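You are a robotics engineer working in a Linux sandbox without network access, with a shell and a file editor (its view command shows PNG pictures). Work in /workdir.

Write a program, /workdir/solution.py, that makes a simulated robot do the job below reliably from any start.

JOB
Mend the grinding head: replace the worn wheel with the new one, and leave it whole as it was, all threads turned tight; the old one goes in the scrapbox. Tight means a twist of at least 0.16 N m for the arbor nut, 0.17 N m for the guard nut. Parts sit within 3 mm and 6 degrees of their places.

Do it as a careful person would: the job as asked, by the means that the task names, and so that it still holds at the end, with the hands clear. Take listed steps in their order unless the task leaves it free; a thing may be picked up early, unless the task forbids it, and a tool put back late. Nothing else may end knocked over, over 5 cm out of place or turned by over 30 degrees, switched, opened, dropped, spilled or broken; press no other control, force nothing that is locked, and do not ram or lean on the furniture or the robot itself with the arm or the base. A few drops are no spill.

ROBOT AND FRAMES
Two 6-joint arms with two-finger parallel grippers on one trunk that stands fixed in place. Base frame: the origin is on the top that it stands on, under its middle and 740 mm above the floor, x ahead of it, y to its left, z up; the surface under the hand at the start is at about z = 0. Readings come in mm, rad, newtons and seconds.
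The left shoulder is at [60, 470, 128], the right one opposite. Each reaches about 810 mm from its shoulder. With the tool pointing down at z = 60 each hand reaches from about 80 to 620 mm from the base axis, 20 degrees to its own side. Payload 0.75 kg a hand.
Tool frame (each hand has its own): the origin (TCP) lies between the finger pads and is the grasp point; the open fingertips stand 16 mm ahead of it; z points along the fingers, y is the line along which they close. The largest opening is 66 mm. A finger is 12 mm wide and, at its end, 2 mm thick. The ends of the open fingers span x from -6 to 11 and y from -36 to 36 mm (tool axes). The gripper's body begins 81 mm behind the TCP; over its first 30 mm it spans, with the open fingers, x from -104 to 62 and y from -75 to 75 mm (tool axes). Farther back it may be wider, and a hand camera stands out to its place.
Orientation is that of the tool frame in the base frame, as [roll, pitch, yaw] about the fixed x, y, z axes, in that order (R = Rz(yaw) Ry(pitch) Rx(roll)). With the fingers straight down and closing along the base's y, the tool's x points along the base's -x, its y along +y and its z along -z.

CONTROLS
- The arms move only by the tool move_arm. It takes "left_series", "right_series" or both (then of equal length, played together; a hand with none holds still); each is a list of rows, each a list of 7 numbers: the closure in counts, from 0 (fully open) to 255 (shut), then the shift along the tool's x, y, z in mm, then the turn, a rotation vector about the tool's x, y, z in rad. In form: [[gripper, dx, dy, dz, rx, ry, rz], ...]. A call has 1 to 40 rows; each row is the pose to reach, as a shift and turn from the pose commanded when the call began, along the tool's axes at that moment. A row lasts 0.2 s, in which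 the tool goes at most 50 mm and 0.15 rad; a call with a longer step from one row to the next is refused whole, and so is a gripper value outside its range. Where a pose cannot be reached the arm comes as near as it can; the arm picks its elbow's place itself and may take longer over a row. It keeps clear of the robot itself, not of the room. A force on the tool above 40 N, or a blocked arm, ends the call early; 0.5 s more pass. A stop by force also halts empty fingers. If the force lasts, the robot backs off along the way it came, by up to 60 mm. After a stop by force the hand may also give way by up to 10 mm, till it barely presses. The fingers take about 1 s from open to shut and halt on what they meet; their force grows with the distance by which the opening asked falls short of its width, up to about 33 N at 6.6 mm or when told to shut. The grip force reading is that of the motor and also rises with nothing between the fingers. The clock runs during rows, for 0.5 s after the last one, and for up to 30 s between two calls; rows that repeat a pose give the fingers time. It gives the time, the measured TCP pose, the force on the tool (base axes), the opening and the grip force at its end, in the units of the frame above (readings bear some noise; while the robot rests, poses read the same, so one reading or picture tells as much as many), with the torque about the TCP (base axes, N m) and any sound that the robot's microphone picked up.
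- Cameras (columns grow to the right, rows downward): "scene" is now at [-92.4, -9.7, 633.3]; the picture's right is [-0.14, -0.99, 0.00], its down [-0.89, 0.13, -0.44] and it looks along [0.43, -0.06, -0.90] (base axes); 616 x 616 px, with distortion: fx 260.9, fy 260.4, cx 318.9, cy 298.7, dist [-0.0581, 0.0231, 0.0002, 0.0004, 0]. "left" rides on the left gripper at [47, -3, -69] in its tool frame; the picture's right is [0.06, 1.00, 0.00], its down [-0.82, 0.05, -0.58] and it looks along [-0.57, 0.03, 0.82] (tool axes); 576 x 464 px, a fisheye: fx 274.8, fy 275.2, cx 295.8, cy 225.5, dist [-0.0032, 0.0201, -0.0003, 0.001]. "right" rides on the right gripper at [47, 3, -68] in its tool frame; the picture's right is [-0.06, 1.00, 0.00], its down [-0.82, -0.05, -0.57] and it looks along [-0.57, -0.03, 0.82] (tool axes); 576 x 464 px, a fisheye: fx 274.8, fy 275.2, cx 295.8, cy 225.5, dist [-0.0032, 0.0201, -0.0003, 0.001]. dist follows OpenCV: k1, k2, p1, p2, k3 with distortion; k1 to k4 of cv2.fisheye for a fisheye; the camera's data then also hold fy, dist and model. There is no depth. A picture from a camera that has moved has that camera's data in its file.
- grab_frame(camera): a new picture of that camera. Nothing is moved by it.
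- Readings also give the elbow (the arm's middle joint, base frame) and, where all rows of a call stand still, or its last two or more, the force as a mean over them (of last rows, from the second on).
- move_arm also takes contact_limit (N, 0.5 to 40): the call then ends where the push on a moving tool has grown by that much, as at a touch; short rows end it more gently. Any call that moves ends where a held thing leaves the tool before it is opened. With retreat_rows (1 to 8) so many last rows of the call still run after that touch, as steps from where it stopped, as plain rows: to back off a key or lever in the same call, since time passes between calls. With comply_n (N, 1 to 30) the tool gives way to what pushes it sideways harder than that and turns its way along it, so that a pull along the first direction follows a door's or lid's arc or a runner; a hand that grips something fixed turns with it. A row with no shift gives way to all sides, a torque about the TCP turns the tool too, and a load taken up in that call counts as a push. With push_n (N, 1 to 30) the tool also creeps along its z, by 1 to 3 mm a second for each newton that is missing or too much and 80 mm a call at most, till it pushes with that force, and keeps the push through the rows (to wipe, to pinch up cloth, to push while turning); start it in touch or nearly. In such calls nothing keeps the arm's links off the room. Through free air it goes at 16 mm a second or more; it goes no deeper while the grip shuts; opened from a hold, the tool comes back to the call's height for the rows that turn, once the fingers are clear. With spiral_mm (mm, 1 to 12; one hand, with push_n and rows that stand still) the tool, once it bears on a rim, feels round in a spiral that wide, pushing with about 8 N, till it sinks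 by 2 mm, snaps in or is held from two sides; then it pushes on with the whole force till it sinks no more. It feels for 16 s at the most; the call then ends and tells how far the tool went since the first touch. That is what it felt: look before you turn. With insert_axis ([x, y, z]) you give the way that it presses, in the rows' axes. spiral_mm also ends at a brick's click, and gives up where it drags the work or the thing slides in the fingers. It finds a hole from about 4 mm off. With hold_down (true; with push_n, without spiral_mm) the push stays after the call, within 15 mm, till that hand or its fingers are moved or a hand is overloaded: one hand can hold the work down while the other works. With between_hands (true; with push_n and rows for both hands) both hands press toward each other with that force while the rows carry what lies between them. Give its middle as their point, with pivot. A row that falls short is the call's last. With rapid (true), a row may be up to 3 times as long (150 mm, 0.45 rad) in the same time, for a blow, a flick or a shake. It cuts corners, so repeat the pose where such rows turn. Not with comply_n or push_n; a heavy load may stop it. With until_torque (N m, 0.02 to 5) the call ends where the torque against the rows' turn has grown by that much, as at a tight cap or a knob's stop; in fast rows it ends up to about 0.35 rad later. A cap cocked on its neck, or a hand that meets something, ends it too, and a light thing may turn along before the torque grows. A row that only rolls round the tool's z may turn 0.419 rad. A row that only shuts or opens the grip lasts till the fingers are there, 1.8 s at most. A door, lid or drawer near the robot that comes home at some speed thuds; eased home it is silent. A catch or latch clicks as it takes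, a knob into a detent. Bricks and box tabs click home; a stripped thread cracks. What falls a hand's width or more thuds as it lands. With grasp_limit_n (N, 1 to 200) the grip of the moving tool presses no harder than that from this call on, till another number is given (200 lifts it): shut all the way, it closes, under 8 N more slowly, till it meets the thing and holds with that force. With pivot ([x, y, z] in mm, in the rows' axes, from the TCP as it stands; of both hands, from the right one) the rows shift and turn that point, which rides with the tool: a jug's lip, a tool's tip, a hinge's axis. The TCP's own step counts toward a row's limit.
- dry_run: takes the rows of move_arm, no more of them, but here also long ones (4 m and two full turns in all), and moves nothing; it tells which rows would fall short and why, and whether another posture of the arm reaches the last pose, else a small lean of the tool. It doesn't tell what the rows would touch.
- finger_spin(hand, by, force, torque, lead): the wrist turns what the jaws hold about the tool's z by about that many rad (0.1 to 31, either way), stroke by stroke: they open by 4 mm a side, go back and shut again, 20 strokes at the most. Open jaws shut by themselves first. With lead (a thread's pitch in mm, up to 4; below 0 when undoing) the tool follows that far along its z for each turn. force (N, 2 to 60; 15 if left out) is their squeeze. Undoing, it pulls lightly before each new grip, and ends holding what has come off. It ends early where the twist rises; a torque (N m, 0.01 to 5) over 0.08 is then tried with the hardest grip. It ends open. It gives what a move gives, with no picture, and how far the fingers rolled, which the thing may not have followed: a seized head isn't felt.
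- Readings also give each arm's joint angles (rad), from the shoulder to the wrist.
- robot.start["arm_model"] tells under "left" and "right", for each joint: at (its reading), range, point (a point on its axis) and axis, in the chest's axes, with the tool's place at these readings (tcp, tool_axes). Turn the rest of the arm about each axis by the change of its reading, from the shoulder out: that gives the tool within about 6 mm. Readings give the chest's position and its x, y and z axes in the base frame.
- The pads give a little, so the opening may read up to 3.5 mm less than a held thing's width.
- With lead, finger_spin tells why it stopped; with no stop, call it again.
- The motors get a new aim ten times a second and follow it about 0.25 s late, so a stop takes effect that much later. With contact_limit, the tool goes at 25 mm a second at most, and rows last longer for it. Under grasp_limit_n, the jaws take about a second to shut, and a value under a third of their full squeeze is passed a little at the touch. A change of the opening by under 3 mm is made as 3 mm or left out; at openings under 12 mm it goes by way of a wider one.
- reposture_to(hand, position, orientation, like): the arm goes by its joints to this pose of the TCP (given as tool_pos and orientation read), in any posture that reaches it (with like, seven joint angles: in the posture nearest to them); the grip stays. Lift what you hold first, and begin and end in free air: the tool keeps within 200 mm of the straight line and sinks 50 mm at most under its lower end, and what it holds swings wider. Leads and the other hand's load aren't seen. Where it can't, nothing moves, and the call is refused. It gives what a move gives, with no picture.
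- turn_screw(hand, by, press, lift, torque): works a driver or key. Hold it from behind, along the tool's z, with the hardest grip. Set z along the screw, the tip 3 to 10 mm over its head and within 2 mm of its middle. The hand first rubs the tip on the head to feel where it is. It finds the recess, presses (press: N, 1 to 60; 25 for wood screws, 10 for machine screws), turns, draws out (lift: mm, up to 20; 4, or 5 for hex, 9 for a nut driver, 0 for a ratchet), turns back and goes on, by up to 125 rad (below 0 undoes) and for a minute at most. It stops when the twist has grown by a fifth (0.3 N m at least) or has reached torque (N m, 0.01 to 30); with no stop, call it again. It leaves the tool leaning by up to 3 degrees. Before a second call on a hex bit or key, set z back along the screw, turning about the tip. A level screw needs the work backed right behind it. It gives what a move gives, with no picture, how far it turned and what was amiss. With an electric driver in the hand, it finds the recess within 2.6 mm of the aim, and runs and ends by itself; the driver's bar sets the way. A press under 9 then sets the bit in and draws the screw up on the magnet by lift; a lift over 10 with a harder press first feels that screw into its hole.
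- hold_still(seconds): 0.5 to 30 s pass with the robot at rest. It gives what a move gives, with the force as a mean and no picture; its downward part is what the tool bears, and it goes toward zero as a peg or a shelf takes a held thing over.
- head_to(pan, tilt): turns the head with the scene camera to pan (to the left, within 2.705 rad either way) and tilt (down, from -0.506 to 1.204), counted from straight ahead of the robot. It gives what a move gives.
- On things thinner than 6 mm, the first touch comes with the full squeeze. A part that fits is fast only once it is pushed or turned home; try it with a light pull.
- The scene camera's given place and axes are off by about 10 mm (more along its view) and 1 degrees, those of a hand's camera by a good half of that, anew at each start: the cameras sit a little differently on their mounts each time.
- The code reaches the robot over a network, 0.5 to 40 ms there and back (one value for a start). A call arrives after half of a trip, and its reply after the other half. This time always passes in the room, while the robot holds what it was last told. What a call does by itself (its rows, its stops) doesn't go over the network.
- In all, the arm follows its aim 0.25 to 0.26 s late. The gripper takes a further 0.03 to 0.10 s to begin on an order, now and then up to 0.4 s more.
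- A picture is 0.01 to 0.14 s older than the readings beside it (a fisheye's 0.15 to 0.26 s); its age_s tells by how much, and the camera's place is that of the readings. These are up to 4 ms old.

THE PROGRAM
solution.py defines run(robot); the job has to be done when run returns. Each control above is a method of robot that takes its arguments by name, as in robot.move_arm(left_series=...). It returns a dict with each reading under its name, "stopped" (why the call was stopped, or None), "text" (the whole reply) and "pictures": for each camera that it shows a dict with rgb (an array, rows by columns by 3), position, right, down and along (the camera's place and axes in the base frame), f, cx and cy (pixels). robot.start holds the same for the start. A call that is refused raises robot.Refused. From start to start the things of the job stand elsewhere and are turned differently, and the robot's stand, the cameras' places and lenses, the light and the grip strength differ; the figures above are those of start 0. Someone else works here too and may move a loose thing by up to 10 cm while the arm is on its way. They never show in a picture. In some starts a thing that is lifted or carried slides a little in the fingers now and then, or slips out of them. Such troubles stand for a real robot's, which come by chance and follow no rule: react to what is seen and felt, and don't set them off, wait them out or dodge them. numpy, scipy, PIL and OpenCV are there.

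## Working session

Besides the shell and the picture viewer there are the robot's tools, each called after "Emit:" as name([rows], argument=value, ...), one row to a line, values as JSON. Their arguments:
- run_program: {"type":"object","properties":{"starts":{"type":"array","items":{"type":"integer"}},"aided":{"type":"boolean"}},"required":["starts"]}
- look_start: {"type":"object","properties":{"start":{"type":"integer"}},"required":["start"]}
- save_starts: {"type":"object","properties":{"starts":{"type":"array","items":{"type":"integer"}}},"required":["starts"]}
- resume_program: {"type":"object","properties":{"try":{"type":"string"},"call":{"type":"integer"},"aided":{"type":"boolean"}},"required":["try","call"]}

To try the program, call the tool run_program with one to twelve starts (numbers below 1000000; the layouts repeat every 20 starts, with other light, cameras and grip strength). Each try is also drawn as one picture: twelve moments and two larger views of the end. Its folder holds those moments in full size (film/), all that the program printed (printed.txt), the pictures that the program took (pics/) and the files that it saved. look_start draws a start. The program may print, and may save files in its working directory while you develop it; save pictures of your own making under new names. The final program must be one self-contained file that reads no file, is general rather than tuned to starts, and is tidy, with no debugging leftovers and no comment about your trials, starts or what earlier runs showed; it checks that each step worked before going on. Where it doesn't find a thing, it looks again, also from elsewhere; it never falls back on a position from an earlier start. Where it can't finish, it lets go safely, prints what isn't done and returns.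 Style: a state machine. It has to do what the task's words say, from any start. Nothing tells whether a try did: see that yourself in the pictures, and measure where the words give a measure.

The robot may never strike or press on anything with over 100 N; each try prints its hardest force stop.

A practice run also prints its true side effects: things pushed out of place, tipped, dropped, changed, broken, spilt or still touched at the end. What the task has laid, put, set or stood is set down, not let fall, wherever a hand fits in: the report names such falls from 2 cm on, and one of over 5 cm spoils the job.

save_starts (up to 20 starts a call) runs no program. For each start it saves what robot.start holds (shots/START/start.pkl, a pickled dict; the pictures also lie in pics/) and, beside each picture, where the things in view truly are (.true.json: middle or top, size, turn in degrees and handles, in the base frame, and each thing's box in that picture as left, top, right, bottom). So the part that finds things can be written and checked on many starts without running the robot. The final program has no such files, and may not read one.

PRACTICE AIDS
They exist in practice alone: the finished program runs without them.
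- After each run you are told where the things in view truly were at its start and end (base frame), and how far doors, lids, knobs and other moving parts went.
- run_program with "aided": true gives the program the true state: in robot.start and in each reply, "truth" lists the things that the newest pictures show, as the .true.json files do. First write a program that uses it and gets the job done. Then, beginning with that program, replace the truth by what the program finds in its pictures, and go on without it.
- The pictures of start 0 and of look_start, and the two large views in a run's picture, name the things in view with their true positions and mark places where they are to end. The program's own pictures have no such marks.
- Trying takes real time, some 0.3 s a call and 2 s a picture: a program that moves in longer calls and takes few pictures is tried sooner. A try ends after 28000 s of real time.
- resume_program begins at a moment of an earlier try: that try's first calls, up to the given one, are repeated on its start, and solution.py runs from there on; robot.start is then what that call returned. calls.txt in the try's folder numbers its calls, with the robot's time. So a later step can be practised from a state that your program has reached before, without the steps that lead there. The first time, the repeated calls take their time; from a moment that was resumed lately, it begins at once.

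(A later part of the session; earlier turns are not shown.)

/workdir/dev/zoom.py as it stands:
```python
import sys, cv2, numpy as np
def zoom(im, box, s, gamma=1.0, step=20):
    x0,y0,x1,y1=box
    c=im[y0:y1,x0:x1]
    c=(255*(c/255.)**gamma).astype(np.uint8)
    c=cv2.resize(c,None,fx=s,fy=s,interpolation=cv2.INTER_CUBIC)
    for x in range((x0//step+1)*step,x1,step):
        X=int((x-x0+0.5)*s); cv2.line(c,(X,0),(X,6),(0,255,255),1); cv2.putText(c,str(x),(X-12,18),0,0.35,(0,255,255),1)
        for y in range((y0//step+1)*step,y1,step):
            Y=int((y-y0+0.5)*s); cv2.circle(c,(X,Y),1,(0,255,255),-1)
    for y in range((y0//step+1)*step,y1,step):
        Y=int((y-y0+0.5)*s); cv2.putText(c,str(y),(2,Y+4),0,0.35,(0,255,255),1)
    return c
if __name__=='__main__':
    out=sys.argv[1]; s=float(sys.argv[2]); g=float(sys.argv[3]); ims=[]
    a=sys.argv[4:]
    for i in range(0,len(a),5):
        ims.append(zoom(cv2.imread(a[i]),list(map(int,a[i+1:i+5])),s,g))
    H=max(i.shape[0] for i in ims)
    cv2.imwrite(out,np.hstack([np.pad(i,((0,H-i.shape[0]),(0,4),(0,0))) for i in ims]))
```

View /workdir/view/a.png

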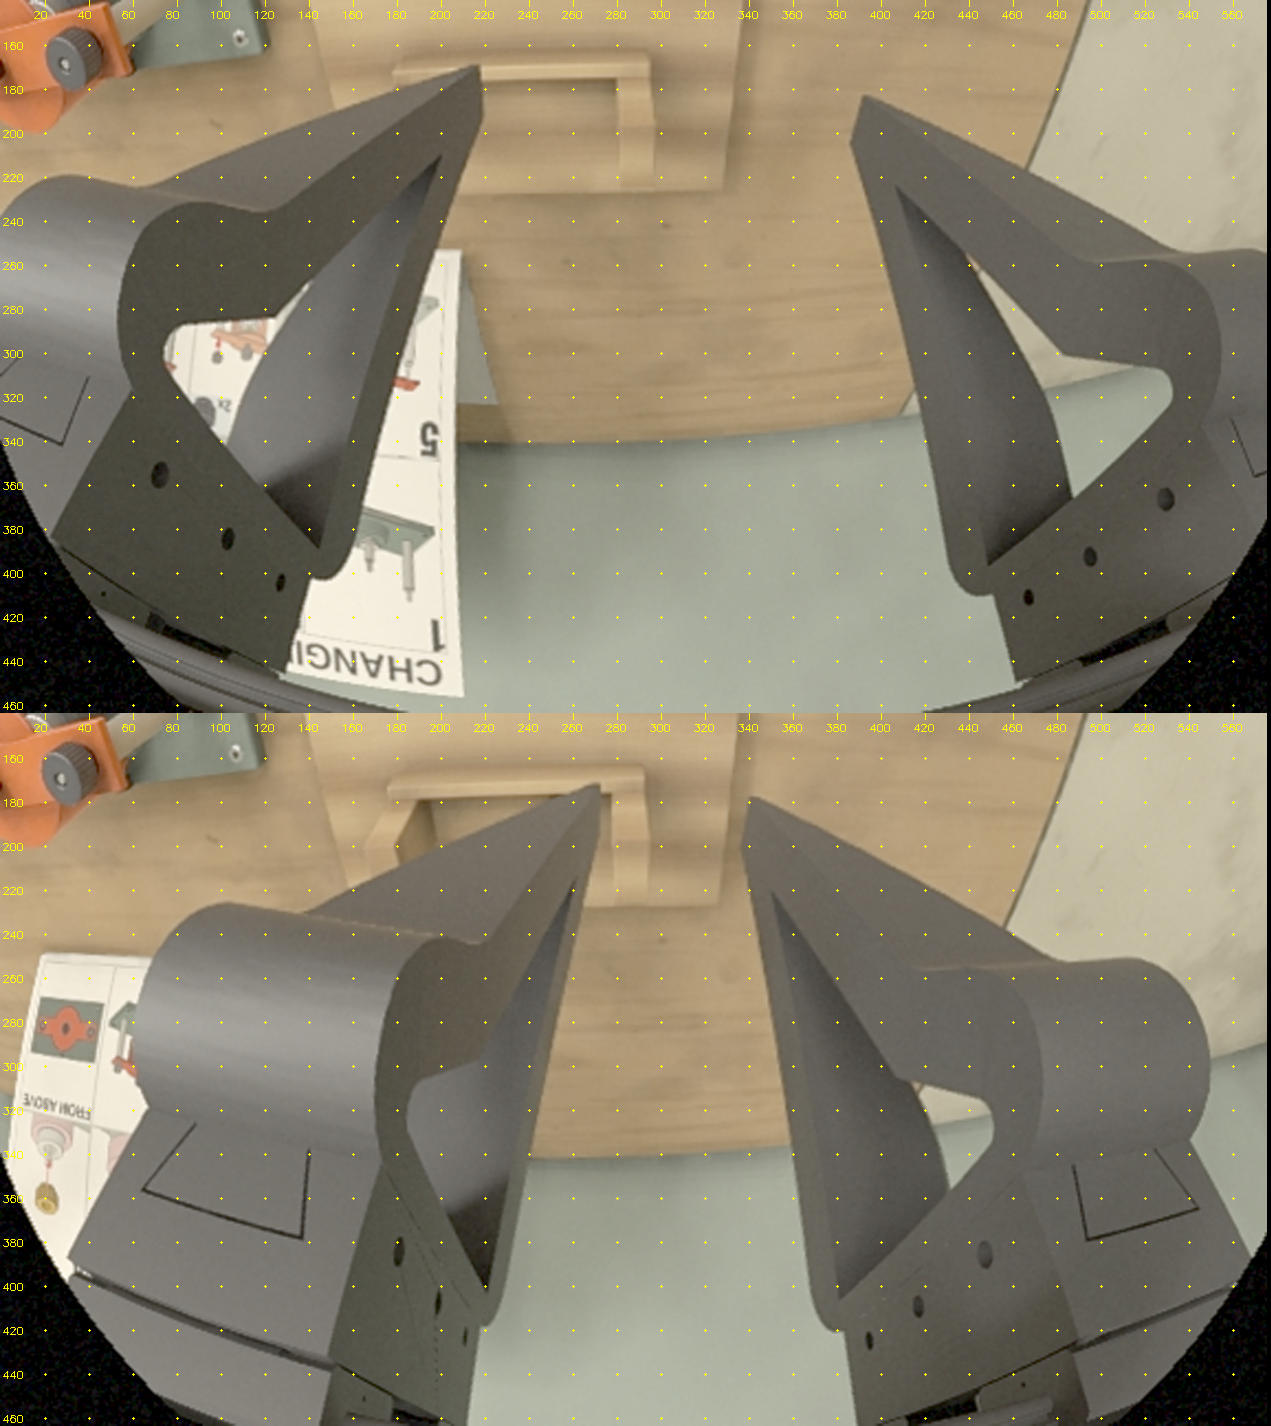

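```bash
cd /workdir; cat > dev/geo.py <<'EOF'
import pickle, glob, numpy as np, cv2
from scipy.spatial.transform import Rotation as Rot
from scipy.optimize import least_squares
np.set_printoptions(precision=2, suppress=True, linewidth=220)
def rm(v): return Rot.from_rotvec(v).as_matrix()
def rv(R): return Rot.from_matrix(R).as_rotvec()
def pose(R, p):
    T = np.eye(4); T[:3, :3] = R; T[:3, 3] = p; return T
def inv(T): return pose(T[:3, :3].T, -T[:3, :3].T @ T[:3, 3])
def tf(T, P): return np.asarray(P, float) @ T[:3, :3].T + T[:3, 3]
def tw(x): return pose(rm(x[3:6]), x[:3])
class Lens:
    def __init__(s, pic):
        s.f = np.array([pic['f'], pic['fy']]); s.c = np.array([pic['cx'], pic['cy']]); s.k = np.array(pic['dist']); s.fish = pic['model'] == 'fisheye'
    def proj(s, P):
        r = np.hypot(P[..., 0], P[..., 1]) + 1e-9
        th = np.arctan2(r, P[..., 2]); t2 = th * th; k = s.k
        td = th * (1 + t2 * (k[0] + t2 * (k[1] + t2 * (k[2] + t2 * k[3]))))
        return P[..., :2] * (td / r)[..., None] * s.f + s.c
    def ray(s, uv):
        m = (np.asarray(uv, float) - s.c) / s.f; td = np.hypot(m[..., 0], m[..., 1]) + 1e-9; th = td.copy(); k = s.k
        for _ in range(8):
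            t2 = th * th; th = td / (1 + t2 * (k[0] + t2 * (k[1] + t2 * (k[2] + t2 * k[3]))))
        return np.concatenate([m * (np.sin(th) / td)[..., None], np.cos(th)[..., None]], -1)
def campose(pic):
    return pose(Rot.from_matrix(np.array([pic['right'], pic['down'], pic['along']]).T).as_matrix(), pic['position'])
def toolpose(d, h): return pose(Rot.from_euler('xyz', d[h + '_orientation']).as_matrix(), d[h + '_tool_pos'])
def profiles(img, uv, n, L):
    t = np.arange(-L - 1, L + 2)
    g = (uv[:, None, :] + t[None, :, None] * n[:, None, :]).astype(np.float32)
    return cv2.remap(img, g[..., 0], g[..., 1], cv2.INTER_LINEAR, borderMode=cv2.BORDER_REPLICATE)
def peak(g, L, w=None):
    sc = g if w is None else g * w
    i = np.clip(np.argmax(sc, 1), 1, 2 * L - 1); r = np.arange(len(g))
    a, b, c = g[r, i - 1], g[r, i], g[r, i + 1]
    ok = (b >= a) & (b >= c)
    return i - L + np.clip(0.5 * (a - c) / np.minimum(a - 2 * b + c, -1e-9), -1, 1), np.where(ok, b, 0)
EOF
cat > dev/fing0.py <<'EOF'
from geo import *
d=pickle.load(open('runs/003_start0/left_g000.pkl','rb')); L=Lens(d['pic']); M0=inv(toolpose(d,'left'))@campose(d['pic'])
obs=[(65.9,-1,dict(A=(217,169),B=(219,191),P=(200,210),Q=(144,388),h1=(72,355),h2=(103,384),h3=(127,404),D=(66,225),K=(60,316),G1=(141,404),H1=(125,283))),
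(65.9,1,dict(A=(392,183),B=(386,205),P=(406,224),Q=(449,396),h1=(529,366),h2=(495,393),h3=(467,411),K=(546,334),G1=(451,410),H1=(484,301))),
(25,-1,dict(A=(272,172),B=(272,195),P=(260,222),Q=(221,403),h1=(181,384),h2=(199,407),h3=(211,422),K=(173,342),O=(67,319),O2=(31,388),G1=(218,418),H1=(218,298))),
(25,1,dict(A=(341,177),B=(337,200),P=(350,221),Q=(381,406),h1=(447,385),h2=(417,409),h3=(394,424),K=(465,349),O=(541,333),O2=(568,387),G1=(383,421),H1=(421,309)))]
names=['A','B','P','Q','h1','h2','h3','K','G1','H1','O','O2']
def res(x):
    M=M0@tw(x[:6]); P=x[6:].reshape(-1,3); r=[x[:3]/30,x[3:6]/0.005]
    for w,s,o in obs:
        for k,uv in o.items():
            if k in names:
                p=P[names.index(k)]*[1,s,1]+[0,s*w/2,0]
                r.append(L.proj(tf(inv(M),p))-uv)
    r.append([(P[0,0]+P[1,0])*3,(P[0,2]+P[1,2]-32)*3,P[0,1]*3]); r.append(P[2:10,1]/3)
    return np.concatenate(r)
x=np.r_[np.zeros(6),np.tile([0,0,-20.],len(names))]
s=least_squares(res,x); print(s.x[:3],np.degrees(s.x[3:6]),np.std(s.fun)); 
for n,p in zip(names,s.x[6:].reshape(-1,3)): print(n,p)
M=M0@tw(s.x[:6]); print(M[:3,3],M0[:3,3])
def onplane(uv,y):
    r=M[:3,:3]@L.ray(np.array(uv,float)); t=(y-M[1,3])/r[1]; return M[:3,3]+t*r
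for n,uv in dict(C=(159,390),C2=(165,370),H2=(86,287),H3=(77,308),H4=(103,343),G2=(131,438),E=(122,235),b1=(85,231),b2=(60,252),b3=(53,285)).items(): print(n,onplane(uv,-33))
# outer ridge: intersect the planes
def plane(u,v,w,s):
    a=M[:3,:3]@L.ray(np.array(u,float));b=M[:3,:3]@L.ray(np.array(v,float));n=np.cross(a,b);o=M[:3,3].copy()
    o[1]-=s*w/2; n=n*[1,s,1];o=o*[1,s,1]; return n/np.linalg.norm(n),o
pl=[plane((210,171),(66,225),65.9,-1),plane((400,186),(535,253),65.9,1),plane((265,174),(137,231),25,-1),plane((348,180),(481,251),25,1)]
for z in (14,0,-20,-30):
    A=np.array([n[:2] for n,o in pl]);b=np.array([n@o-n[2]*z for n,o in pl]); print(z,np.linalg.lstsq(A,b,rcond=None)[:2])
EOF
PYTHONPATH=dev python3 dev/fing0.py
```

```text
Traceback (most recent call last):
  File "/workdir/dev/fing0.py", line 1, in <module>
    from geo import *
  File "/workdir/dev/geo.py", line 1, in <module>
    import pickle, glob, numpy as np, cv2
ModuleNotFoundError: No module named 'cv2'
```

```bash
cd /workdir; echo $PYTHONPATH; python3 dev/fing0.py
```

```text
[-4.26  3.93 -4.53] [ 0.01  0.59 -1.12] 1.6158447375326572
A [ 4.79  0.17 16.06]
B [-4.79  0.05 15.94]
P [-3.55  2.45 -0.96]
Q [-21.34   7.13 -55.17]
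h1 [  7.04   8.21 -61.84]
h2 [ -4.72   7.95 -61.79]
h3 [-16.52   7.76 -61.6 ]
K [ 14.21   8.28 -58.97]
G1 [-23.1    7.63 -58.91]
H1 [  6.23   6.64 -43.92]
O [ 14.95  26.3  -59.34]
O2 [ 14.24  26.69 -70.7 ]
[ 45.97  -7.3  -75.62] [ 46.84  -3.08 -69.66]
C [-14.35 -33.   -56.84]
C2 [-14.46 -33.   -51.49]
H2 [ 20.8  -33.   -57.05]
H3 [ 20.13 -33.   -60.17]
H4 [ 11.65 -33.   -60.05]
G2 [ -7.41 -33.   -70.1 ]
E [ 20.88 -33.   -45.71]
b1 [ 26.94 -33.   -52.93]
b2 [ 27.74 -33.   -58.12]
b3 [ 25.54 -33.   -61.32]
14 (array([5.01, 2.09]), array([0.]))
0 (array([7.93, 7.67]), array([0.02]))
-20 (array([12.1 , 15.63]), array([0.1]))
-30 (array([14.19, 19.61]), array([0.17]))
```

```bash
cd /workdir; cat >> dev/fing0.py <<'EOF'
def onplane2(uv,s,w,off=0):
    r=M[:3,:3]@L.ray(np.array(uv,float)); o=M[:3,3]*[1,s,1]-[0,w/2,0]; r=r*[1,s,1]
    n=np.array([0,1,0.102]); t=(16*0.102+0.1+off-n@o)/(n@r); return o+t*r
print()
for n,uv in dict(B2=(217,199),C=(161,385),H0=(138,269),H1=(123,283),H2=(88,287),H3=(78,310),H4=(101,340),G1=(140,409),G2=(131,438),E=(122,235),b1=(85,231),b2=(60,252),b3=(53,285),k=(148,403),k2=(157,397)).items(): print(n,onplane2(uv,-1,65.9))
for n,uv in dict(o1=(103,226),o2=(80,235),o3=(62,270),o4=(60,300)).items():
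    r=M[:3,:3]@L.ray(np.array(uv,float)); t=(-(12.5+26)-M[1,3])/r[1]; print(n,M[:3,3]+t*r)
EOF
python3 dev/fing0.py | tail -19
```

```text
B2 [-6.35  0.4  13.02]
C [-30.69   6.84 -50.07]
H0 [  5.23   5.61 -38.03]
H1 [  6.6    6.19 -43.73]
H2 [ 13.59   7.   -51.64]
H3 [ 12.26   7.42 -55.8 ]
H4 [  2.82   7.4  -55.54]
G1 [-24.09   7.88 -60.26]
G2 [-25.37   8.69 -68.24]
E [ 15.34   5.72 -39.11]
b1 [ 22.13   6.55 -47.19]
b2 [ 22.69   7.17 -53.27]
b3 [ 19.58   7.56 -57.14]
k [-27.16   7.58 -57.33]
k2 [-31.17   7.23 -53.88]
o1 [ 20.66 -38.5  -43.59]
o2 [ 23.09 -38.5  -49.41]
o3 [ 21.5  -38.5  -55.57]
o4 [ 18.49 -38.5  -58.64]
```

```bash
cd /workdir; cat > dev/fing1.py <<'EOF'
from geo import *
from scipy.sparse import lil_matrix
E0=np.array([[[3.5,0.1,16],[-3.5,0.1,16]],[[-6.35,0.4,13],[-30,6.7,-48.5]],[[5.3,2.6,12],[13.5,18.5,-27]],[[7,6.2,-44.2],[13,7,-51]],[[11.5,7.4,-55.8],[4,7.4,-55.5]],[[-24.2,7.9,-61],[-25.3,8.6,-67]]])
NS=[6,30,20,8,8,8]
SG=np.array([1,1,-1,1,1,1])
def samples(E,w):
    P=[];T=[];S=[];I=[]
    for s in(-1,1):
        for k,((a,b),n) in enumerate(zip(E,NS)):
            t=np.linspace(0,1,n)[:,None]; p=(a+(b-a)*t+[0,w/2,0])*[1,s,1]
            P.append(p);T.append(np.tile((b-a)*[1,s,1]/np.linalg.norm(b-a),(n,1)));S+= [s*SG[k]]*n; I+=[k]*n
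    return np.vstack(P),np.vstack(T),np.array(S),np.array(I)
def proj(L,M,E,w):
    P,T,S,I=samples(E,w); Mi=inv(M); uv=L.proj(tf(Mi,P)); t=L.proj(tf(Mi,P+0.1*T))-uv; t/=np.linalg.norm(t,axis=1)[:,None]
    return uv,np.c_[-t[:,1],t[:,0]]*S[:,None],I
def load():
    G=[]
    for s in range(20):
        d=pickle.load(open(f'shots/{s}/start.pkl','rb'))
        for h in('left','right'):
            pics=[(d['pictures'][h],66.0)]
            for f in sorted(glob.glob(f'runs/003_start{s}/{h}_g*.pkl'))[:5]:
                e=pickle.load(open(f,'rb')); pics.append((e['pic'],e[h+'_opening']))
            G.append(dict(s=s,h=h,pics=pics,M0=inv(toolpose(d,h))@campose(d['pictures'][h])))
    for h in('left','right'):
        Ms=[g['M0'] for g in G if g['h']==h]; M=pose(Rot.from_matrix([m[:3,:3] for m in Ms]).mean().as_matrix(),np.mean([m[:3,3] for m in Ms],0)); print(h,np.round(M,4).tolist())
        for g in G:
            if g['h']==h: g['M0']=M
    return G
def grey(pic): return cv2.GaussianBlur(pic['rgb'].astype(np.float32).mean(2),(0,0),0.8)
if __name__=='__main__':
    G=load(); L=Lens(G[0]['pics'][0][0]); E=E0.copy()
    uv,n,I=proj(L,G[0]['M0']@tw(np.array([-4.26,3.93,-4.53,0,0.01,-0.02])),E,66)
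    pr=profiles(grey(G[0]['pics'][0][0]),uv,n,6); print([(k,(pr[I==k][:,-1]-pr[I==k][:,0]).mean()) for k in range(6)])
    for g in G:
        im=np.log(cv2.GaussianBlur(grey(g['pics'][0][0]),(0,0),2.5)+10); gx=cv2.Sobel(im,-1,1,0);gy=cv2.Sobel(im,-1,0,1)
        P,T,S,I=samples(E,66); uv,n,I=proj(L,g['M0'],E,66); k=I<3
        D=np.stack(np.meshgrid(np.arange(-10,10.1,1),np.arange(-10,10.1,1),np.arange(-16,16.1,2)),-1).reshape(-1,3)
        U=L.proj(tf(inv(g['M0']),P[k])[None]-D[:,None]).astype(np.float32)
        sc=np.clip(cv2.remap(gx,U[...,0],U[...,1],1)*n[k,0]+cv2.remap(gy,U[...,0],U[...,1],1)*n[k,1],-1,0.8).mean(1)
        g['x']=np.r_[D[sc.argmax()],0,0,0]; g['im']=[grey(p) for p,w in g['pics']]
    for it,R in enumerate((7,5,4,3,3)):
        obs=[]
        for gi,g in enumerate(G):
            for im,(p,w) in zip(g['im'],g['pics']):
                uv,n,I=proj(L,g['M0']@tw(g['x']),E,w); pr=profiles(im,uv,n,R); o,b=peak(pr[:,2:]-pr[:,:-2],R)
                k=(b>6)&(np.hypot(*(uv-L.c).T)<285)&(uv[:,1]<455)
                if w<60: k&=I!=3; k&=I!=4
                obs.append((gi,w,k,(uv+o[:,None]*n)[k],n[k],I[k]))
        def res(x):
            e=x[:36].reshape(E.shape); r=[((e-E0)/2).ravel()*0.3]
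            for gi,w,k,U,n,I in obs:
                r.append(((proj(L,G[gi]['M0']@tw(x[36+6*gi:42+6*gi]),e,w)[0][k]-U)*n).sum(1))
            r.append((x[36:].reshape(-1,6)/[3,3,5,.01,.01,.01]).ravel()*0.5)
            return np.concatenate(r)
        x=np.r_[E.ravel(),np.concatenate([g['x'] for g in G])]; r=res(x); sp=lil_matrix((len(r),len(x)),dtype=int); sp[:,:36]=1; a=36
        for gi,w,k,U,n,I in obs: sp[a:a+len(U),36+6*gi:42+6*gi]=1; a+=len(U)
        for j in range(len(x)-36): sp[a+j,36+j]=1
        from scipy.optimize._numdiff import approx_derivative
        for _ in range(3):
            r=res(x); Jm=approx_derivative(res,x,method='2-point',abs_step=1e-5,sparsity=sp).toarray(); wgt=np.ones(len(r)); wgt[36:a]=1/(1+(r[36:a]/(0.5+2/(it+1)**2))**2)
            x=x-np.linalg.solve(Jm.T@(Jm*wgt[:,None]),Jm.T@(wgt*r))
        r=res(x); E=x[:36].reshape(E.shape)
        for gi,g in enumerate(G): g['x']=x[36+6*gi:42+6*gi]
        Iall=np.concatenate([o[5] for o in obs]); print(it,[round(float(np.median(np.abs(r[36:a][Iall==k]))),2) for k in range(6)])
    print(np.round(E,2).tolist())
    X=np.array([g['x'] for g in G])*[1,1,1,57.3,57.3,57.3]; print(X.mean(0),X.std(0)); print(X[:8])
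    a=36; out=[]
    for gi,w,k,U,n,I in obs: out.append(round(float(np.median(np.abs(r[a:a+len(U)]))),2)); a+=len(U)
    print(out)
    pickle.dump((E,{(g['s'],g['h']):g['M0']@tw(g['x']) for g in G}),open('dev/mounts.pkl','wb'))
EOF
time python3 dev/fing1.py
```

```text
left [[0.0601, -0.8163, -0.5745, 47.0495], [0.9982, 0.049, 0.0349, -2.8051], [-0.0004, -0.5756, 0.8178, -69.1058], [0.0, 0.0, 0.0, 1.0]]
right [[-0.0595, -0.8167, -0.574, 46.9906], [0.9982, -0.0489, -0.0339, 2.8367], [-0.0003, -0.575, 0.8181, -68.1843], [0.0, 0.0, 0.0, 1.0]]
[(0, np.float32(65.90252)), (1, np.float32(105.46298)), (2, np.float32(78.42891)), (3, np.float32(133.37143)), (4, np.float32(125.55942)), (5, np.float32(108.902954))]
0 [0.13, 0.14, 0.12, 0.3, 0.24, 0.14]
1 [0.13, 0.13, 0.09, 0.13, 0.2, 0.15]
2 [0.31, 0.12, 0.09, 0.25, 0.19, 0.19]
3 [0.23, 0.27, 0.14, 0.16, 0.18, 0.15]
4 [0.22, 0.12, 0.09, 0.13, 0.18, 0.28]
[[[2.53, -1.08, 17.23], [-4.17, 0.22, 17.24]], [[-0.44, -0.66, 21.31], [-22.9, 6.0, -44.85]], [[8.09, 3.73, 11.87], [15.35, 19.66, -24.45]], [[9.12, 6.7, -43.22], [15.11, 6.89, -50.01]], [[11.12, 7.8, -55.33], [3.82, 7.65, -55.39]], [[-21.82, 8.49, -66.48], [-24.07, 9.51, -69.27]]]
[-0.14  0.53  0.22 -0.01  0.04 -0.01] [3.86 3.14 7.36 0.37 0.29 0.36]
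[[-3.98  1.03 -6.45 -0.64  0.38 -1.03]
 [ 9.76  0.8   2.05  0.08  0.27 -0.01]
 [ 2.05 -1.48 10.17 -0.24  0.38  0.11]
 [ 2.15  2.61  9.32  0.39 -0.19  0.06]
 [-3.34 -8.74  6.67 -0.08  0.24 -0.56]
 [-0.44  2.53 -3.03  0.25  0.17 -0.72]
 [ 2.59  4.27  5.56  0.06  0.12 -0.13]
 [ 3.16  3.78  0.14  0.31  0.16  0.17]]
[0.16, 0.14, 0.11, 0.16, 0.08, 0.07, 0.11, 0.16, 0.18, 0.12, 0.13, 0.17, 0.11, 0.08, 0.09, 0.1, 0.1, 0.08, 0.11, 0.12, 0.12, 0.06, 0.11, 0.1, 0.09, 0.14, 0.13, 0.09, 0.11, 0.11, 0.14, 0.14, 0.11, 0.15, 0.25, 0.08, 0.15, 0.19, 0.14, 0.11, 0.13, 0.13, 0.08, 0.19, 0.1, 0.18, 0.12, 0.12, 0.15, 0.11, 0.09, 0.1, 0.12, 0.13, 0.12, 0.13, 0.08, 0.1, 0.1, 0.11, 0.15, 0.13, 0.09, 0.12, 0.12, 0.17, 0.15, 0.1, 0.09, 0.1]
real	0m22.620s
user	0m23.798s
sys	0m0.692s
```

```bash
cd /workdir; R=runs/003_start0; python3 dev/zoom.py view/a.png 3 0.75 $R/left_06.png 110 90 390 300 $R/left_09.png 130 210 390 464
```

```text
(no output)
```

View /workdir/view/a.png

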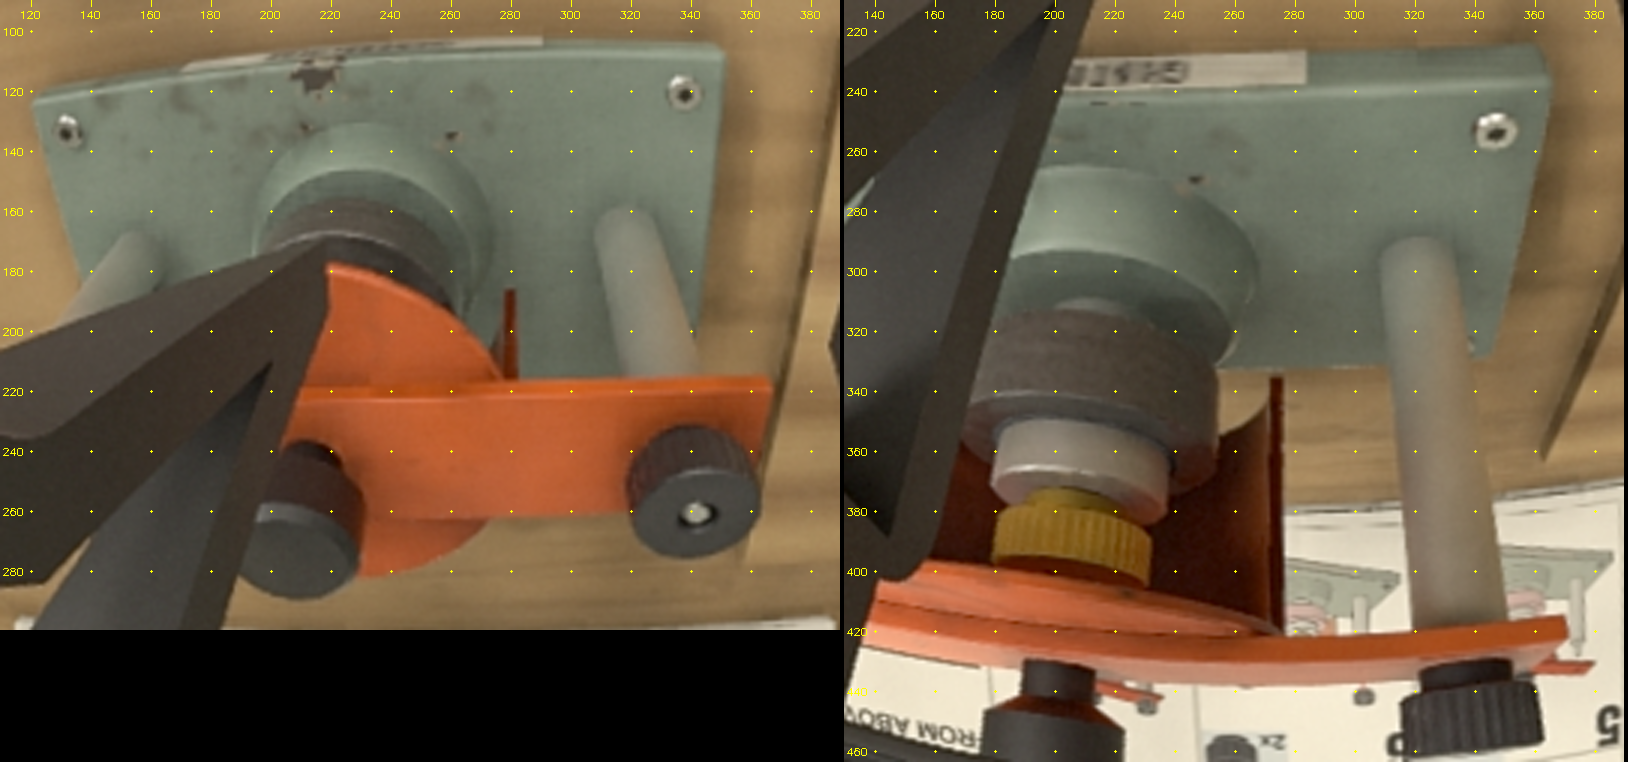

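```bash
cd /workdir; python3 - <<'EOF'
import sys; sys.path.insert(0,'dev')
from geo import *
E,MT=pickle.load(open('dev/mounts.pkl','rb'))
V={}
for n in('06','09'):
    d=pickle.load(open(f'runs/003_start0/left_{n}.pkl','rb')); V[n]=pose(np.eye(3),[-255,-65,0])@toolpose(d,'left')@MT[0,'left']; L=Lens(d['pic'])
nm=['px','py','ph','sx','sy','bx','bz']; x0=[55,100,12,45,90,15,104]
def res(x):
    px,py,ph,sx,sy,bx,bz=x[12:]
    o={'06':[((342,260),(0,74,127)),((209,273),(0,0,135)),((338,121),(-sx,sy,ph+1)),((132,134),(-sx,-sy,ph+1)),((351,110),(-px,py,ph)),((121,125),(-px,-py,ph)),((350,104),(-px,py,0)),((367,220),(-bx,90,110)),((366,215),(-bx,90,bz)),((318,168),(0,74,ph))],
       '09':[((347,253),(-sx,sy,ph+1)),((365,237),(-px,py,ph)),((362,225),(-px,py,0)),((344,328),(px,py,ph)),((371,423),(-bx,90,110)),((370,415),(-bx,90,bz)),((321,297),(0,74,ph)),((338,325),(sx,sy,ph+1)),((201,431),(0,0,110))]}
    r=[x[:12]/np.tile([10,10,10,.08,.08,.08],2),(x[:6]-x[6:12])/[3,3,3,.01,.01,.01]]
    for i,n in enumerate(V):
        T=inv(V[n]@tw(x[6*i:6*i+6]))
        for uv,P in o[n]: r.append(L.proj(tf(T,P))-uv)
    return np.concatenate(r)
s=least_squares(res,np.r_[np.zeros(12),x0]); print(s.x[:12].reshape(2,6)*[1,1,1,57,57,57],dict(zip(nm,s.x[12:].round(1))),s.fun[18:])
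T=V['09']@tw(s.x[6:12])
def near(uv):
    r=T[:3,:3]@L.ray(np.array(uv,float)); o=T[:3,3]; t=-(o[:2]@r[:2])/(r[:2]@r[:2]); p=o+t*r; return round(np.hypot(*p[:2]),1),round(p[2],1)
for k,uv in dict(hous0=(268,300),hous1=(262,325),wheel0=(254,337),wheel1=(253,362),fl0=(237,365),fl1=(237,379),nut0=(232,389),nut1=(231,403),nut0l=(179,385),nut1l=(179,397),col=(193,374),neck=(213,433),neck1=(213,443),knob0=(222,449),skirt=(276,336)).items(): print(k,near(uv))
EOF
```

```text
[[-0.05 -0.32 -0.34 -3.45 -1.24  4.11]
 [ 0.35 -1.99 -0.18 -3.14 -2.23  4.56]] {'px': np.float64(53.7), 'py': np.float64(99.6), 'ph': np.float64(13.3), 'sx': np.float64(43.1), 'sy': np.float64(89.6), 'bx': np.float64(14.3), 'bz': np.float64(105.8)} [ 0.84 -0.61 -1.15  1.25  1.28  0.11  0.94  0.66  0.82 -1.    0.49 -0.21 -1.84  1.18 -0.05 -0.43 -0.84  0.3   0.17 -1.1   1.46 -0.25  1.13  1.01 -0.82 -0.58  1.09  1.31  0.04 -0.46 -0.25  0.07 -1.16 -1.75 -2.63  0.12
  0.5   0.48]
hous0 (np.float64(36.2), np.float64(12.9))
hous1 (np.float64(32.5), np.float64(34.3))
wheel0 (np.float64(27.4), np.float64(43.7))
wheel1 (np.float64(27.5), np.float64(62.3))
fl0 (np.float64(17.5), np.float64(64.8))
fl1 (np.float64(18.1), np.float64(74.4))
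nut0 (np.float64(15.5), np.float64(81.3))
nut1 (np.float64(15.5), np.float64(90.5))
nut0l (np.float64(16.3), np.float64(84.4))
nut1l (np.float64(15.1), np.float64(91.8))
col (np.float64(9.1), np.float64(75.2))
neck (np.float64(6.4), np.float64(110.0))
neck1 (np.float64(6.9), np.float64(115.9))
knob0 (np.float64(12.0), np.float64(118.9))
skirt (np.float64(42.0), np.float64(44.0))
```

```bash
cd /workdir; sed -i 's|r=\[((e-E0)/2).ravel()\*0.3\]|u=(E0[:,1]-E0[:,0])/np.linalg.norm(E0[:,1]-E0[:,0],axis=1)[:,None]; dd=e-E0; r=[(dd*0.15+(dd*u[:,None]).sum(2)[...,None]*u[:,None]*20).ravel()]|' dev/fing1.py; python3 dev/fing1.py | tail -13 | head -4
cat > dev/mdl.py <<'EOF'
from geo import *
COL = dict(wood=(150,112,62), green=(98,115,92), orange=(190,68,24), black=(42,40,38), steel=(128,120,102), screw=(170,165,150), brass=(135,95,18), worn=(70,60,52), pink=(215,130,130), blue=(55,100,140), skirt=(90,28,8), hole=(30,25,20), other=(0,0,0))
MAT = list(COL); LOGC = np.log(np.array([COL[m] for m in MAT]) + 8.0)
def cyl(mat, r, z0, z1, x=0, y=0, r1=None, edges=True): return dict(k='c', m=MAT.index(mat), r=r, r1=r if r1 is None else r1, z0=z0, z1=z1, xy=np.array([x, y], float), e=edges)
def box(mat, lo, hi, edges=True): return dict(k='b', m=MAT.index(mat), lo=np.array(lo, float), hi=np.array(hi, float), e=edges)
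def hit(s, o, d):
    with np.errstate(all='ignore'):
        if s['k'] == 'b':
            a = (s['lo'] - o) / d; b = (s['hi'] - o) / d
            t0 = np.minimum(a, b).max(1); t1 = np.maximum(a, b).min(1)
        else:
            a = (s['z0'] - o[2]) / d[:, 2]; b = (s['z1'] - o[2]) / d[:, 2]
            sl = (s['r1'] - s['r']) / (s['z1'] - s['z0']); r0 = s['r'] + sl * (o[2] - s['z0']); q = o[:2] - s['xy']
            A = d[:, 0] ** 2 + d[:, 1] ** 2 - (sl * d[:, 2]) ** 2; B = d[:, :2] @ q - r0 * sl * d[:, 2]; C = q @ q - r0 * r0
            D = np.sqrt(B * B - A * C); u, v = (-B - D) / A, (-B + D) / A
            lo = np.where((A > 0) | (sl * d[:, 2] > 0), u, -np.inf); hi = np.where((A > 0) | (sl * d[:, 2] < 0), v, np.inf)
            t0 = np.maximum(np.minimum(a, b), lo); t1 = np.minimum(np.maximum(a, b), hi)
        return np.where((t0 <= t1) & (t0 > 0), t0, np.inf)
def outline(s, o, counts=None):
    P = []; T = []
    if s['k'] == 'b':
        for ax in range(3):
            n = int(np.clip((s['hi'][ax] - s['lo'][ax]) / 3.7 + 0.13, 2, 40)); t = (np.arange(n) + 0.5) / n
            for i in (0, 1):
                for j in (0, 1):
                    p = np.zeros((n, 3)); p[:, ax] = s['lo'][ax] + t * (s['hi'][ax] - s['lo'][ax])
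                    p[:, (ax + 1) % 3] = (s['lo'], s['hi'])[i][(ax + 1) % 3]; p[:, (ax + 2) % 3] = (s['lo'], s['hi'])[j][(ax + 2) % 3]
                    P.append(p); T.append(np.tile(np.eye(3)[ax], (n, 1)))
    else:
        n = int(np.clip(s['r'] * 2.3 + 0.137, 12, 60)); a = np.arange(n) * 2 * np.pi / n; c, sn = np.cos(a), np.sin(a)
        for r, z in ((s['r'], s['z0']), (s['r1'], s['z1']))[(s['z1'] - s['z0'] < 0.2):]:
            P.append(np.c_[s['xy'][0] + r * c, s['xy'][1] + r * sn, np.full(n, z)]); T.append(np.c_[-sn, c, 0 * c])
        n = int((s['z1'] - s['z0']) / 2.7 + 0.137)
        if n:
            t = (np.arange(n) + 0.5) / n; q = o[:2] - s['xy']; sl = (s['r1'] - s['r']) / (s['z1'] - s['z0'])
            da = np.arccos(np.clip((s['r'] + sl * (o[2] - s['z0'])) / (np.hypot(*q) + 1e-6), -1, 1))
            for sg in (-1, 1):
                a = np.arctan2(q[1], q[0]) + sg * da; r = s['r'] + t * (s['r1'] - s['r'])
                P.append(np.c_[s['xy'][0] + r * np.cos(a), s['xy'][1] + r * np.sin(a), s['z0'] + t * (s['z1'] - s['z0'])]); T.append(np.tile([sl * np.cos(a), sl * np.sin(a), 1], (n, 1)))
    return np.vstack(P), np.vstack(T)
def cast(parts, C, rays):
    best = np.full(len(rays), np.inf); mat = np.zeros(len(rays), int); who = np.full(len(rays), -1)
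    for k, (solids, T) in enumerate(parts):
        X = inv(T) @ C; o = X[:3, 3]; d = rays @ X[:3, :3].T
        for s in solids:
            t = hit(s, o, d); m = t < best; best[m] = t[m]; mat[m] = s['m']; who[m] = k
    return mat, best, who
def points(parts, C):
    P = []; T = []; K = []; S = []
    for k, (solids, X) in enumerate(parts):
        o = tf(inv(X), C[:3, 3])
        for j, s in enumerate(solids):
            if s['e']:
                p, t = outline(s, o); P.append(tf(X, p)); T.append(t @ X[:3, :3].T); K += [k] * len(p); S += [j] * len(p)
    return np.vstack(P), np.vstack(T), np.array(K), np.array(S)
FING = np.array([[6,0,16.5],[-6,0,16.5],[-32,6,-50],[-32,7,-56],[-25,7.5,-61],[-26,8.5,-72],[0,20,-85],[15,27,-72],[15,27,-59],[23,27,-52],[22,27,-44],[16,23,-36]])
def freemask(L, M, w, shape):
    m = np.zeros(shape, np.uint8); cv2.circle(m, tuple(int(round(c)) for c in L.c), 280, 1, -1); m[:4] = 0; m[-30:] = 0; m[:, :4] = 0; m[:, -4:] = 0
    t = np.linspace(0, 1, 8)[:, None, None]; P = (FING * (1 - t) + np.roll(FING, -1, 0) * t).transpose(1, 0, 2).reshape(-1, 3)
    for s in (-1, 1):
        uv = L.proj(tf(inv(M), (P + [0, w / 2, 0]) * [1, s, 1])).round().astype(np.int32)
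        cv2.fillPoly(m, [uv], 0); cv2.polylines(m, [uv], True, 0, 9)
    return m
def visible(parts, C, L, mask):
    P, T, K, S = points(parts, C); Ci = inv(C); Pc = tf(Ci, P)
    uv = L.proj(Pc); t = L.proj(tf(Ci, P + 0.05 * T)) - uv; t /= np.linalg.norm(t, axis=1)[:, None] + 1e-12; n = np.c_[-t[:, 1], t[:, 0]]
    i = np.flatnonzero(cv2.remap(mask, uv[None, :, 0].astype(np.float32), uv[None, :, 1].astype(np.float32), cv2.INTER_NEAREST)[0] > 0)
    q = uv[i, None] + np.array([-3, -0.25, 0.25, 3])[None, :, None] * n[i, None]
    m, dist, who = cast(parts, C, L.ray(q.reshape(-1, 2))); m = m.reshape(-1, 4); dist = dist.reshape(-1, 4)
    oth = MAT.index('other')
    ok = (m[:, 0] == m[:, 1]) & (m[:, 2] == m[:, 3]) & (m[:, 1] != m[:, 2]) & (m != oth).all(1) & (dist[:, 1:3].min(1) > np.linalg.norm(Pc[i], axis=1) - 4)
    i = i[ok]; m = m[ok]
    return i, P[i], uv[i], n[i], LOGC[m[:, 2]] - LOGC[m[:, 1]], K[i], S[i], m[:, 1:3]
WL = np.eye(3) - 0.6 / 3
def match(img, uv, n, step, R):
    pr = profiles(img, uv, n, R + 2)
    g = np.linalg.norm(pr[:, 4:-2] - pr[:, 2:-4], axis=2)
    lg = np.log(pr + 8) @ WL
    d = step @ WL; size = np.linalg.norm(d, axis=1); d = d / size[:, None]
    j = (lg[:, 5:-1] + lg[:, 6:] - lg[:, :-6] - lg[:, 1:-5]) / 2
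    al = (j * d[:, None]).sum(2); cs = al / (np.linalg.norm(j, axis=2) + 1e-6)
    sc = np.clip(al / size[:, None], 0, 0.7) / 0.7 * np.clip((cs - 0.3) / 0.5, 0, 1) * np.clip(g / 15, 0, 1)
    top = np.zeros_like(g, bool); top[:, 1:-1] = (g[:, 1:-1] >= g[:, :-2]) & (g[:, 1:-1] >= g[:, 2:])
    sc = sc * top; t = np.arange(-R, R + 1)
    i = np.clip(np.argmax(sc * np.exp(-0.5 * (t / R) ** 2), 1), 1, 2 * R - 1); r = np.arange(len(g))
    a, b, c = g[r, i - 1], g[r, i], g[r, i + 1]
    return i - R + np.clip(0.5 * (a - c) / np.minimum(a - 2 * b + c, -1e-9), -1, 1), sc[r, i]
def prep(pic): return cv2.GaussianBlur(pic['rgb'].astype(np.float32), (0, 0), 0.8)
def track(img, L, mask, parts, C, sig, ranges):
    C0 = C; x = np.zeros(6)
    for R in ranges:
        i, P, uv, n, st, K, S, mm = visible(parts, C, L, mask)
        o, w = match(img, uv, n, st, R); U = uv + o[:, None] * n
        def res(x): return ((L.proj(tf(inv(C0 @ tw(x)), P)) - U) * n).sum(1)
        Jm = np.array([(res(x + 1e-4 * e) - res(x)) / 1e-4 for e in np.eye(6)]).T
        for c in (R, R / 2, R / 4, max(R / 6, 0.7), max(R / 6, 0.7)):
            r = res(x); ww = w / (1 + (r / c) ** 2) ** 2 / max(1, c) ** 2
            H = Jm.T @ (Jm * ww[:, None]) + np.diag(1 / sig ** 2)
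            x = x - np.linalg.solve(H, Jm.T @ (ww * r) + x / sig ** 2)
        C = C0 @ tw(x)
    r = res(x)
    return C, ((np.abs(r) < 1.2) & (w > 0.3)).mean(), np.sqrt(np.diag(np.linalg.inv(H)))
def draw(pic, parts, C, L, mask, s=2):
    im = cv2.resize(pic['rgb'][..., ::-1], None, fx=s, fy=s, interpolation=cv2.INTER_CUBIC)
    i, P, uv, n, st, K, S, mm = visible(parts, C, L, mask); o, w = match(prep(pic), uv, n, st, 3)
    for p, oo, ww in zip(uv, o, w): cv2.circle(im, tuple(((p + 0.5) * s * 16 - 8).astype(int)), 16, (0, 255, 0) if abs(oo) < 1 and ww > 0.3 else (255, 255, 0) if ww > 0.3 else (255, 0, 255), -1, cv2.LINE_AA, 4)
    return im
EOF
cat > dev/ba1.py <<'EOF'
from mdl import *
import json,sys
D0=dict(px=54,py=100,ph=13,sx=43.5,sy=90,sr=4.5,sh=1.5,pr=8,bx=14.5,bz=105,by=90,dr=42,dz=101,kr=13,kz=120,kt=135,nr=12,nz=114,nt=127,cr=8,h0=36,h1=32,hz=34,wr=28,w0=45,w1=64,fr=17.5,f1=75,ar=15,a0=81,a1=91,kn=6.5)
def model(d):
    g=lambda k:d[k]
    base=[box('green',[-d['px'],-d['py'],0],[d['px'],d['py'],d['ph']]),cyl('green',d['h0'],d['ph'],d['hz'],r1=d['h1'])]
    base+=[cyl('screw',d['sr'],d['ph'],d['ph']+d['sh'],a*d['sx'],b*d['sy']) for a in(-1,1) for b in(-1,1)]
    base+=[cyl('steel',d['pr'],d['ph'],d['bz'],0,b*74) for b in(-1,1)]
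    base+=[box('other',[-d['px']-0.2,-48,0],[-d['px']+1,48,d['ph']-1],False),box('other',[30,-9,15],[52,9,32],False),cyl('other',14,d['hz'],d['w0'],edges=False)]
    base+=[cyl('worn',d['wr'],d['w0'],d['w1']),cyl('steel',d['fr'],d['w1'],d['f1']),cyl('brass',9,d['f1'],d['a0']),cyl('brass',d['ar'],d['a0'],d['a1'])]
    guard=[box('orange',[-d['bx'],-d['by'],d['bz']],[d['bx'],d['by'],110]),cyl('orange',d['dr'],d['dz'],d['bz']),cyl('black',d['kr'],d['kz'],d['kt']),cyl('black',d['kn'],110,d['kz'])]
    guard+=[box('other',[0,-42,45],[12,-38,101],False),box('other',[0,38,45],[12,42,101],False),box('other',[12,-40,45],[30,-28,101],False),box('other',[12,28,45],[30,40,101],False),box('other',[28,-30,45],[42,30,101],False)]
    nut=[cyl('black',d['nr'],d['nz']-110,d['nt']-110),cyl('black',d['cr'],0,d['nz']-110)]
    I=np.eye(4)
    return [(base,I),(guard,I),(nut,pose(np.eye(3),[0,74,110])),(nut,pose(np.eye(3),[0,-74,110]))]
E,MT=pickle.load(open('dev/mounts.pkl','rb'))
HEAD={0:(255,65),11:(255,15),15:(205,15)}
def coarse(v,parts):
    best=None; L=v['L']
    for a in(-0.07,0,0.07):
        for b in(-0.07,0,0.07):
            C,q,sd=track(v['img'],L,v['mask'],parts,v['C0']@tw(np.array([0,0,0,a,b,0])),np.array([10,10,10,.08,.08,.08]),(20,14,9,5,3))
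            if best is None or q>best[1]: best=(C,q)
            if q>0.6: return best
    return best
if __name__=='__main__':
    V=[]
    for s in(0,11,15):
        for h in('left','right'):
            for f in sorted(glob.glob(f'runs/003_start{s}/{h}_[01]*.pkl')):
                d=pickle.load(open(f,'rb')); L=Lens(d['pic']); M=MT[s,h]
                V.append(dict(f=f,s=s,h=h,d=d,L=L,M=M,img=prep(d['pic']),mask=freemask(L,M,66,(464,576)),C0=pose(np.eye(3),[-HEAD[s][0],-HEAD[s][1],0])@toolpose(d,h)@M))
    D=dict(D0); parts=model(D)
    for v in V:
        v['C'],v['q']=coarse(v,parts)
    print([round(v['q'],2) for v in V])
    names=[k for k in D if k not in('by',)]
    for it in range(6):
        parts=model(D); use=[v for v in V if v['q']>0.35]; nD=len(names); H=np.zeros((nD+6*len(use),)*2); b=np.zeros(len(H)); rs=[]
        pert=[model({**D,k:D[k]+1e-3}) for k in names]
        for vi,v in enumerate(use):
            C,L=v['C'],v['L']; i,P,uv,n,st,K,S,mm=visible(parts,C,L,v['mask']); o,w=match(v['img'],uv,n,st,5 if it<3 else 3); r=-o
            Jm=[((L.proj(tf(inv(C),points(p,C)[0][i]))-uv)*n).sum(1)/1e-3 for p in pert]+[((L.proj(tf(inv(C@tw(1e-4*e)),P))-uv)*n).sum(1)/1e-4 for e in np.eye(6)]
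            Jm=np.array(Jm).T; ww=w/(1+(r/(2 if it<3 else 0.8))**2)**2; ix=np.r_[np.arange(nD),nD+6*vi+np.arange(6)]
            H[np.ix_(ix,ix)]+=Jm.T@(Jm*ww[:,None]); b[ix]+=Jm.T@(ww*r); rs.append(r[w>0.3])
        H[np.arange(nD),np.arange(nD)]+=1; b[:nD]+=np.array([D[k]-D0[k] for k in names])
        x=-np.linalg.solve(H+1e-6*np.eye(len(H)),b)
        for k,dx in zip(names,x): D[k]+=dx
        parts=model(D)
        for vi,v in enumerate(use): v['C']=v['C']@tw(x[nD+6*vi:nD+6*vi+6])
        for v in V: v['C'],v['q'],v['sd']=track(v['img'],v['L'],v['mask'],parts,v['C'],np.array([10,10,10,.08,.08,.08]),(4,3))
        print(it,len(use),np.median(np.abs(np.concatenate(rs))))
    print({k:round(float(x),2) for k,x in D.items()})
    for v in V:
        Tt=v['C']@inv(v['M']); Tr=v['C0']@inv(v['M'])
        print(v['f'][14:-4],round(v['q'],2),'dp',Tt[:3,3]-Tr[:3,3],'dr',np.degrees(rv(Tt[:3,:3]@Tr[:3,:3].T)),'sd',v['sd']*[1,1,1,57,57,57])
    pickle.dump((D,[{k:v[k] for k in('f','s','h','C','C0','M','q','sd')} for v in V]),open('dev/ba1.pkl','wb'))
    ims=[draw(V[k]['d']['pic'],parts,V[k]['C'],V[k]['L'],V[k]['mask']) for k in(5,6,16,22)]
    ims=[i[100:800,150:1000] for i in ims]
    cv2.imwrite('view/a.png',np.vstack([np.hstack(ims[:2]),np.hstack(ims[2:])]))
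EOF
time python3 dev/ba1.py > view/ba1.txt; head -40 view/ba1.txt
```

```text
3 [0.2, 0.1, 0.1, 0.24, 0.21, 0.09]
4 [0.2, 0.1, 0.1, 0.24, 0.21, 0.09]
[[[3.5, -0.08, 16.7], [-3.5, -0.04, 16.21]], [[-4.29, 0.35, 12.2], [-26.71, 6.62, -49.77]], [[7.87, 3.44, 12.88], [15.59, 20.39, -25.79]], [[8.74, 6.48, -42.63], [14.94, 7.37, -49.25]], [[11.53, 7.62, -55.08], [4.01, 7.37, -55.17]], [[-20.06, 7.73, -61.78], [-20.15, 7.76, -68.04]]]
[-0.14  0.44  0.49 -0.01  0.05 -0.  ] [3.83 3.13 7.3  0.37 0.31 0.37]
[np.float64(0.66), np.float64(0.6), np.float64(0.67), np.float64(0.64), np.float64(0.71), np.float64(0.58), np.float64(0.53), np.float64(0.67), np.float64(0.54), np.float64(0.61), np.float64(0.68), np.float64(0.56), np.float64(0.55), np.float64(0.65), np.float64(0.63), np.float64(0.64), np.float64(0.61), np.float64(0.73), np.float64(0.65), np.float64(0.7), np.float64(0.54), np.float64(0.54), np.float64(0.49), np.float64(0.49), np.float64(0.63), np.float64(0.69), np.float64(0.6), np.float64(0.67), np.float64(0.67), np.float64(0.62), np.float64(0.65), np.float64(0.54), np.float64(0.73), np.float64(0.6), np.float64(0.56), np.float64(0.7), np.float64(0.61), np.float64(0.58), np.float64(0.71), np.float64(0.61), np.float64(0.56), np.float64(0.58), np.float64(0.63), np.float64(0.69), np.float64(0.65), np.float64(0.7), np.float64(0.63), np.float64(0.68), np.float64(0.6), np.float64(0.62), np.float64(0.49), np.float64(0.53), np.float64(0.73), np.float64(0.72), np.float64(0.67), np.float64(0.69), np.float64(0.66), np.float64(0.59), np.float64(0.61), np.float64(0.59), np.float64(0.71), np.float64(0.61), np.float64(0.57), np.float64(0.61), np.float64(0.49), np.float64(0.6), np.float64(0.66), np.float64(0.52), np.float64(0.45), np.float64(0.56), np.float64(0.71), np.float64(0.68), np.float64(0.72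), np.float64(0.71), np.float64(0.71), np.float64(0.71), np.float64(0.58), np.float64(0.57), np.float64(0.47), np.float64(0.53), np.float64(0.66), np.float64(0.69), np.float64(0.62), np.float64(0.68)]Traceback (most recent call last):
  File "/workdir/dev/ba1.py", line 51, in <module>
    for v in V: v['C'],v['q'],v['sd']=track(v['img'],v['L'],v['mask'],parts,v['C'],np.array([10,10,10,.08,.08,.08]),(4,3))
                                      ~~~~~^^^^^^^^^^^^^^^^^^^^^^^^^^^^^^^^^^^^^^^^^^^^^^^^^^^^^^^^^^^^^^^^^^^^^^^^^^^^^^^
  File "/workdir/dev/mdl.py", line 92, in track
    i, P, uv, n, st, K, S, mm = visible(parts, C, L, mask)
                                ~~~~~~~^^^^^^^^^^^^^^^^^^^
  File "/workdir/dev/mdl.py", line 65, in visible
    P, T, K, S = points(parts, C); Ci = inv(C); Pc = tf(Ci, P)
                 ~~~~~~^^^^^^^^^^
  File "/workdir/dev/mdl.py", line 54, in points
    p, t = outline(s, o); P.append(tf(X, p)); T.append(t @ X[:3, :3].T); K += [k] * len(p); S += [j] * len(p)
           ~~~~~~~^^^^^^
  File "/workdir/dev/mdl.py", line 31, in outline
    for r, z in ((s['r'], s['z0']), (s['r1'], s['z1']))[(s['z1'] - s['z0'] < 0.2):]:
                ~~~~~~~~~~~~~~~~~~~~~~~~~~~~~~~~~~~~~~~^^^^^^^^^^^^^^^^^^^^^^^^^^^^
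TypeError: slice indices must be integers or None or have an __index__ method

real	0m32.540s
user	0m31.919s
sys	0m0.410s
```

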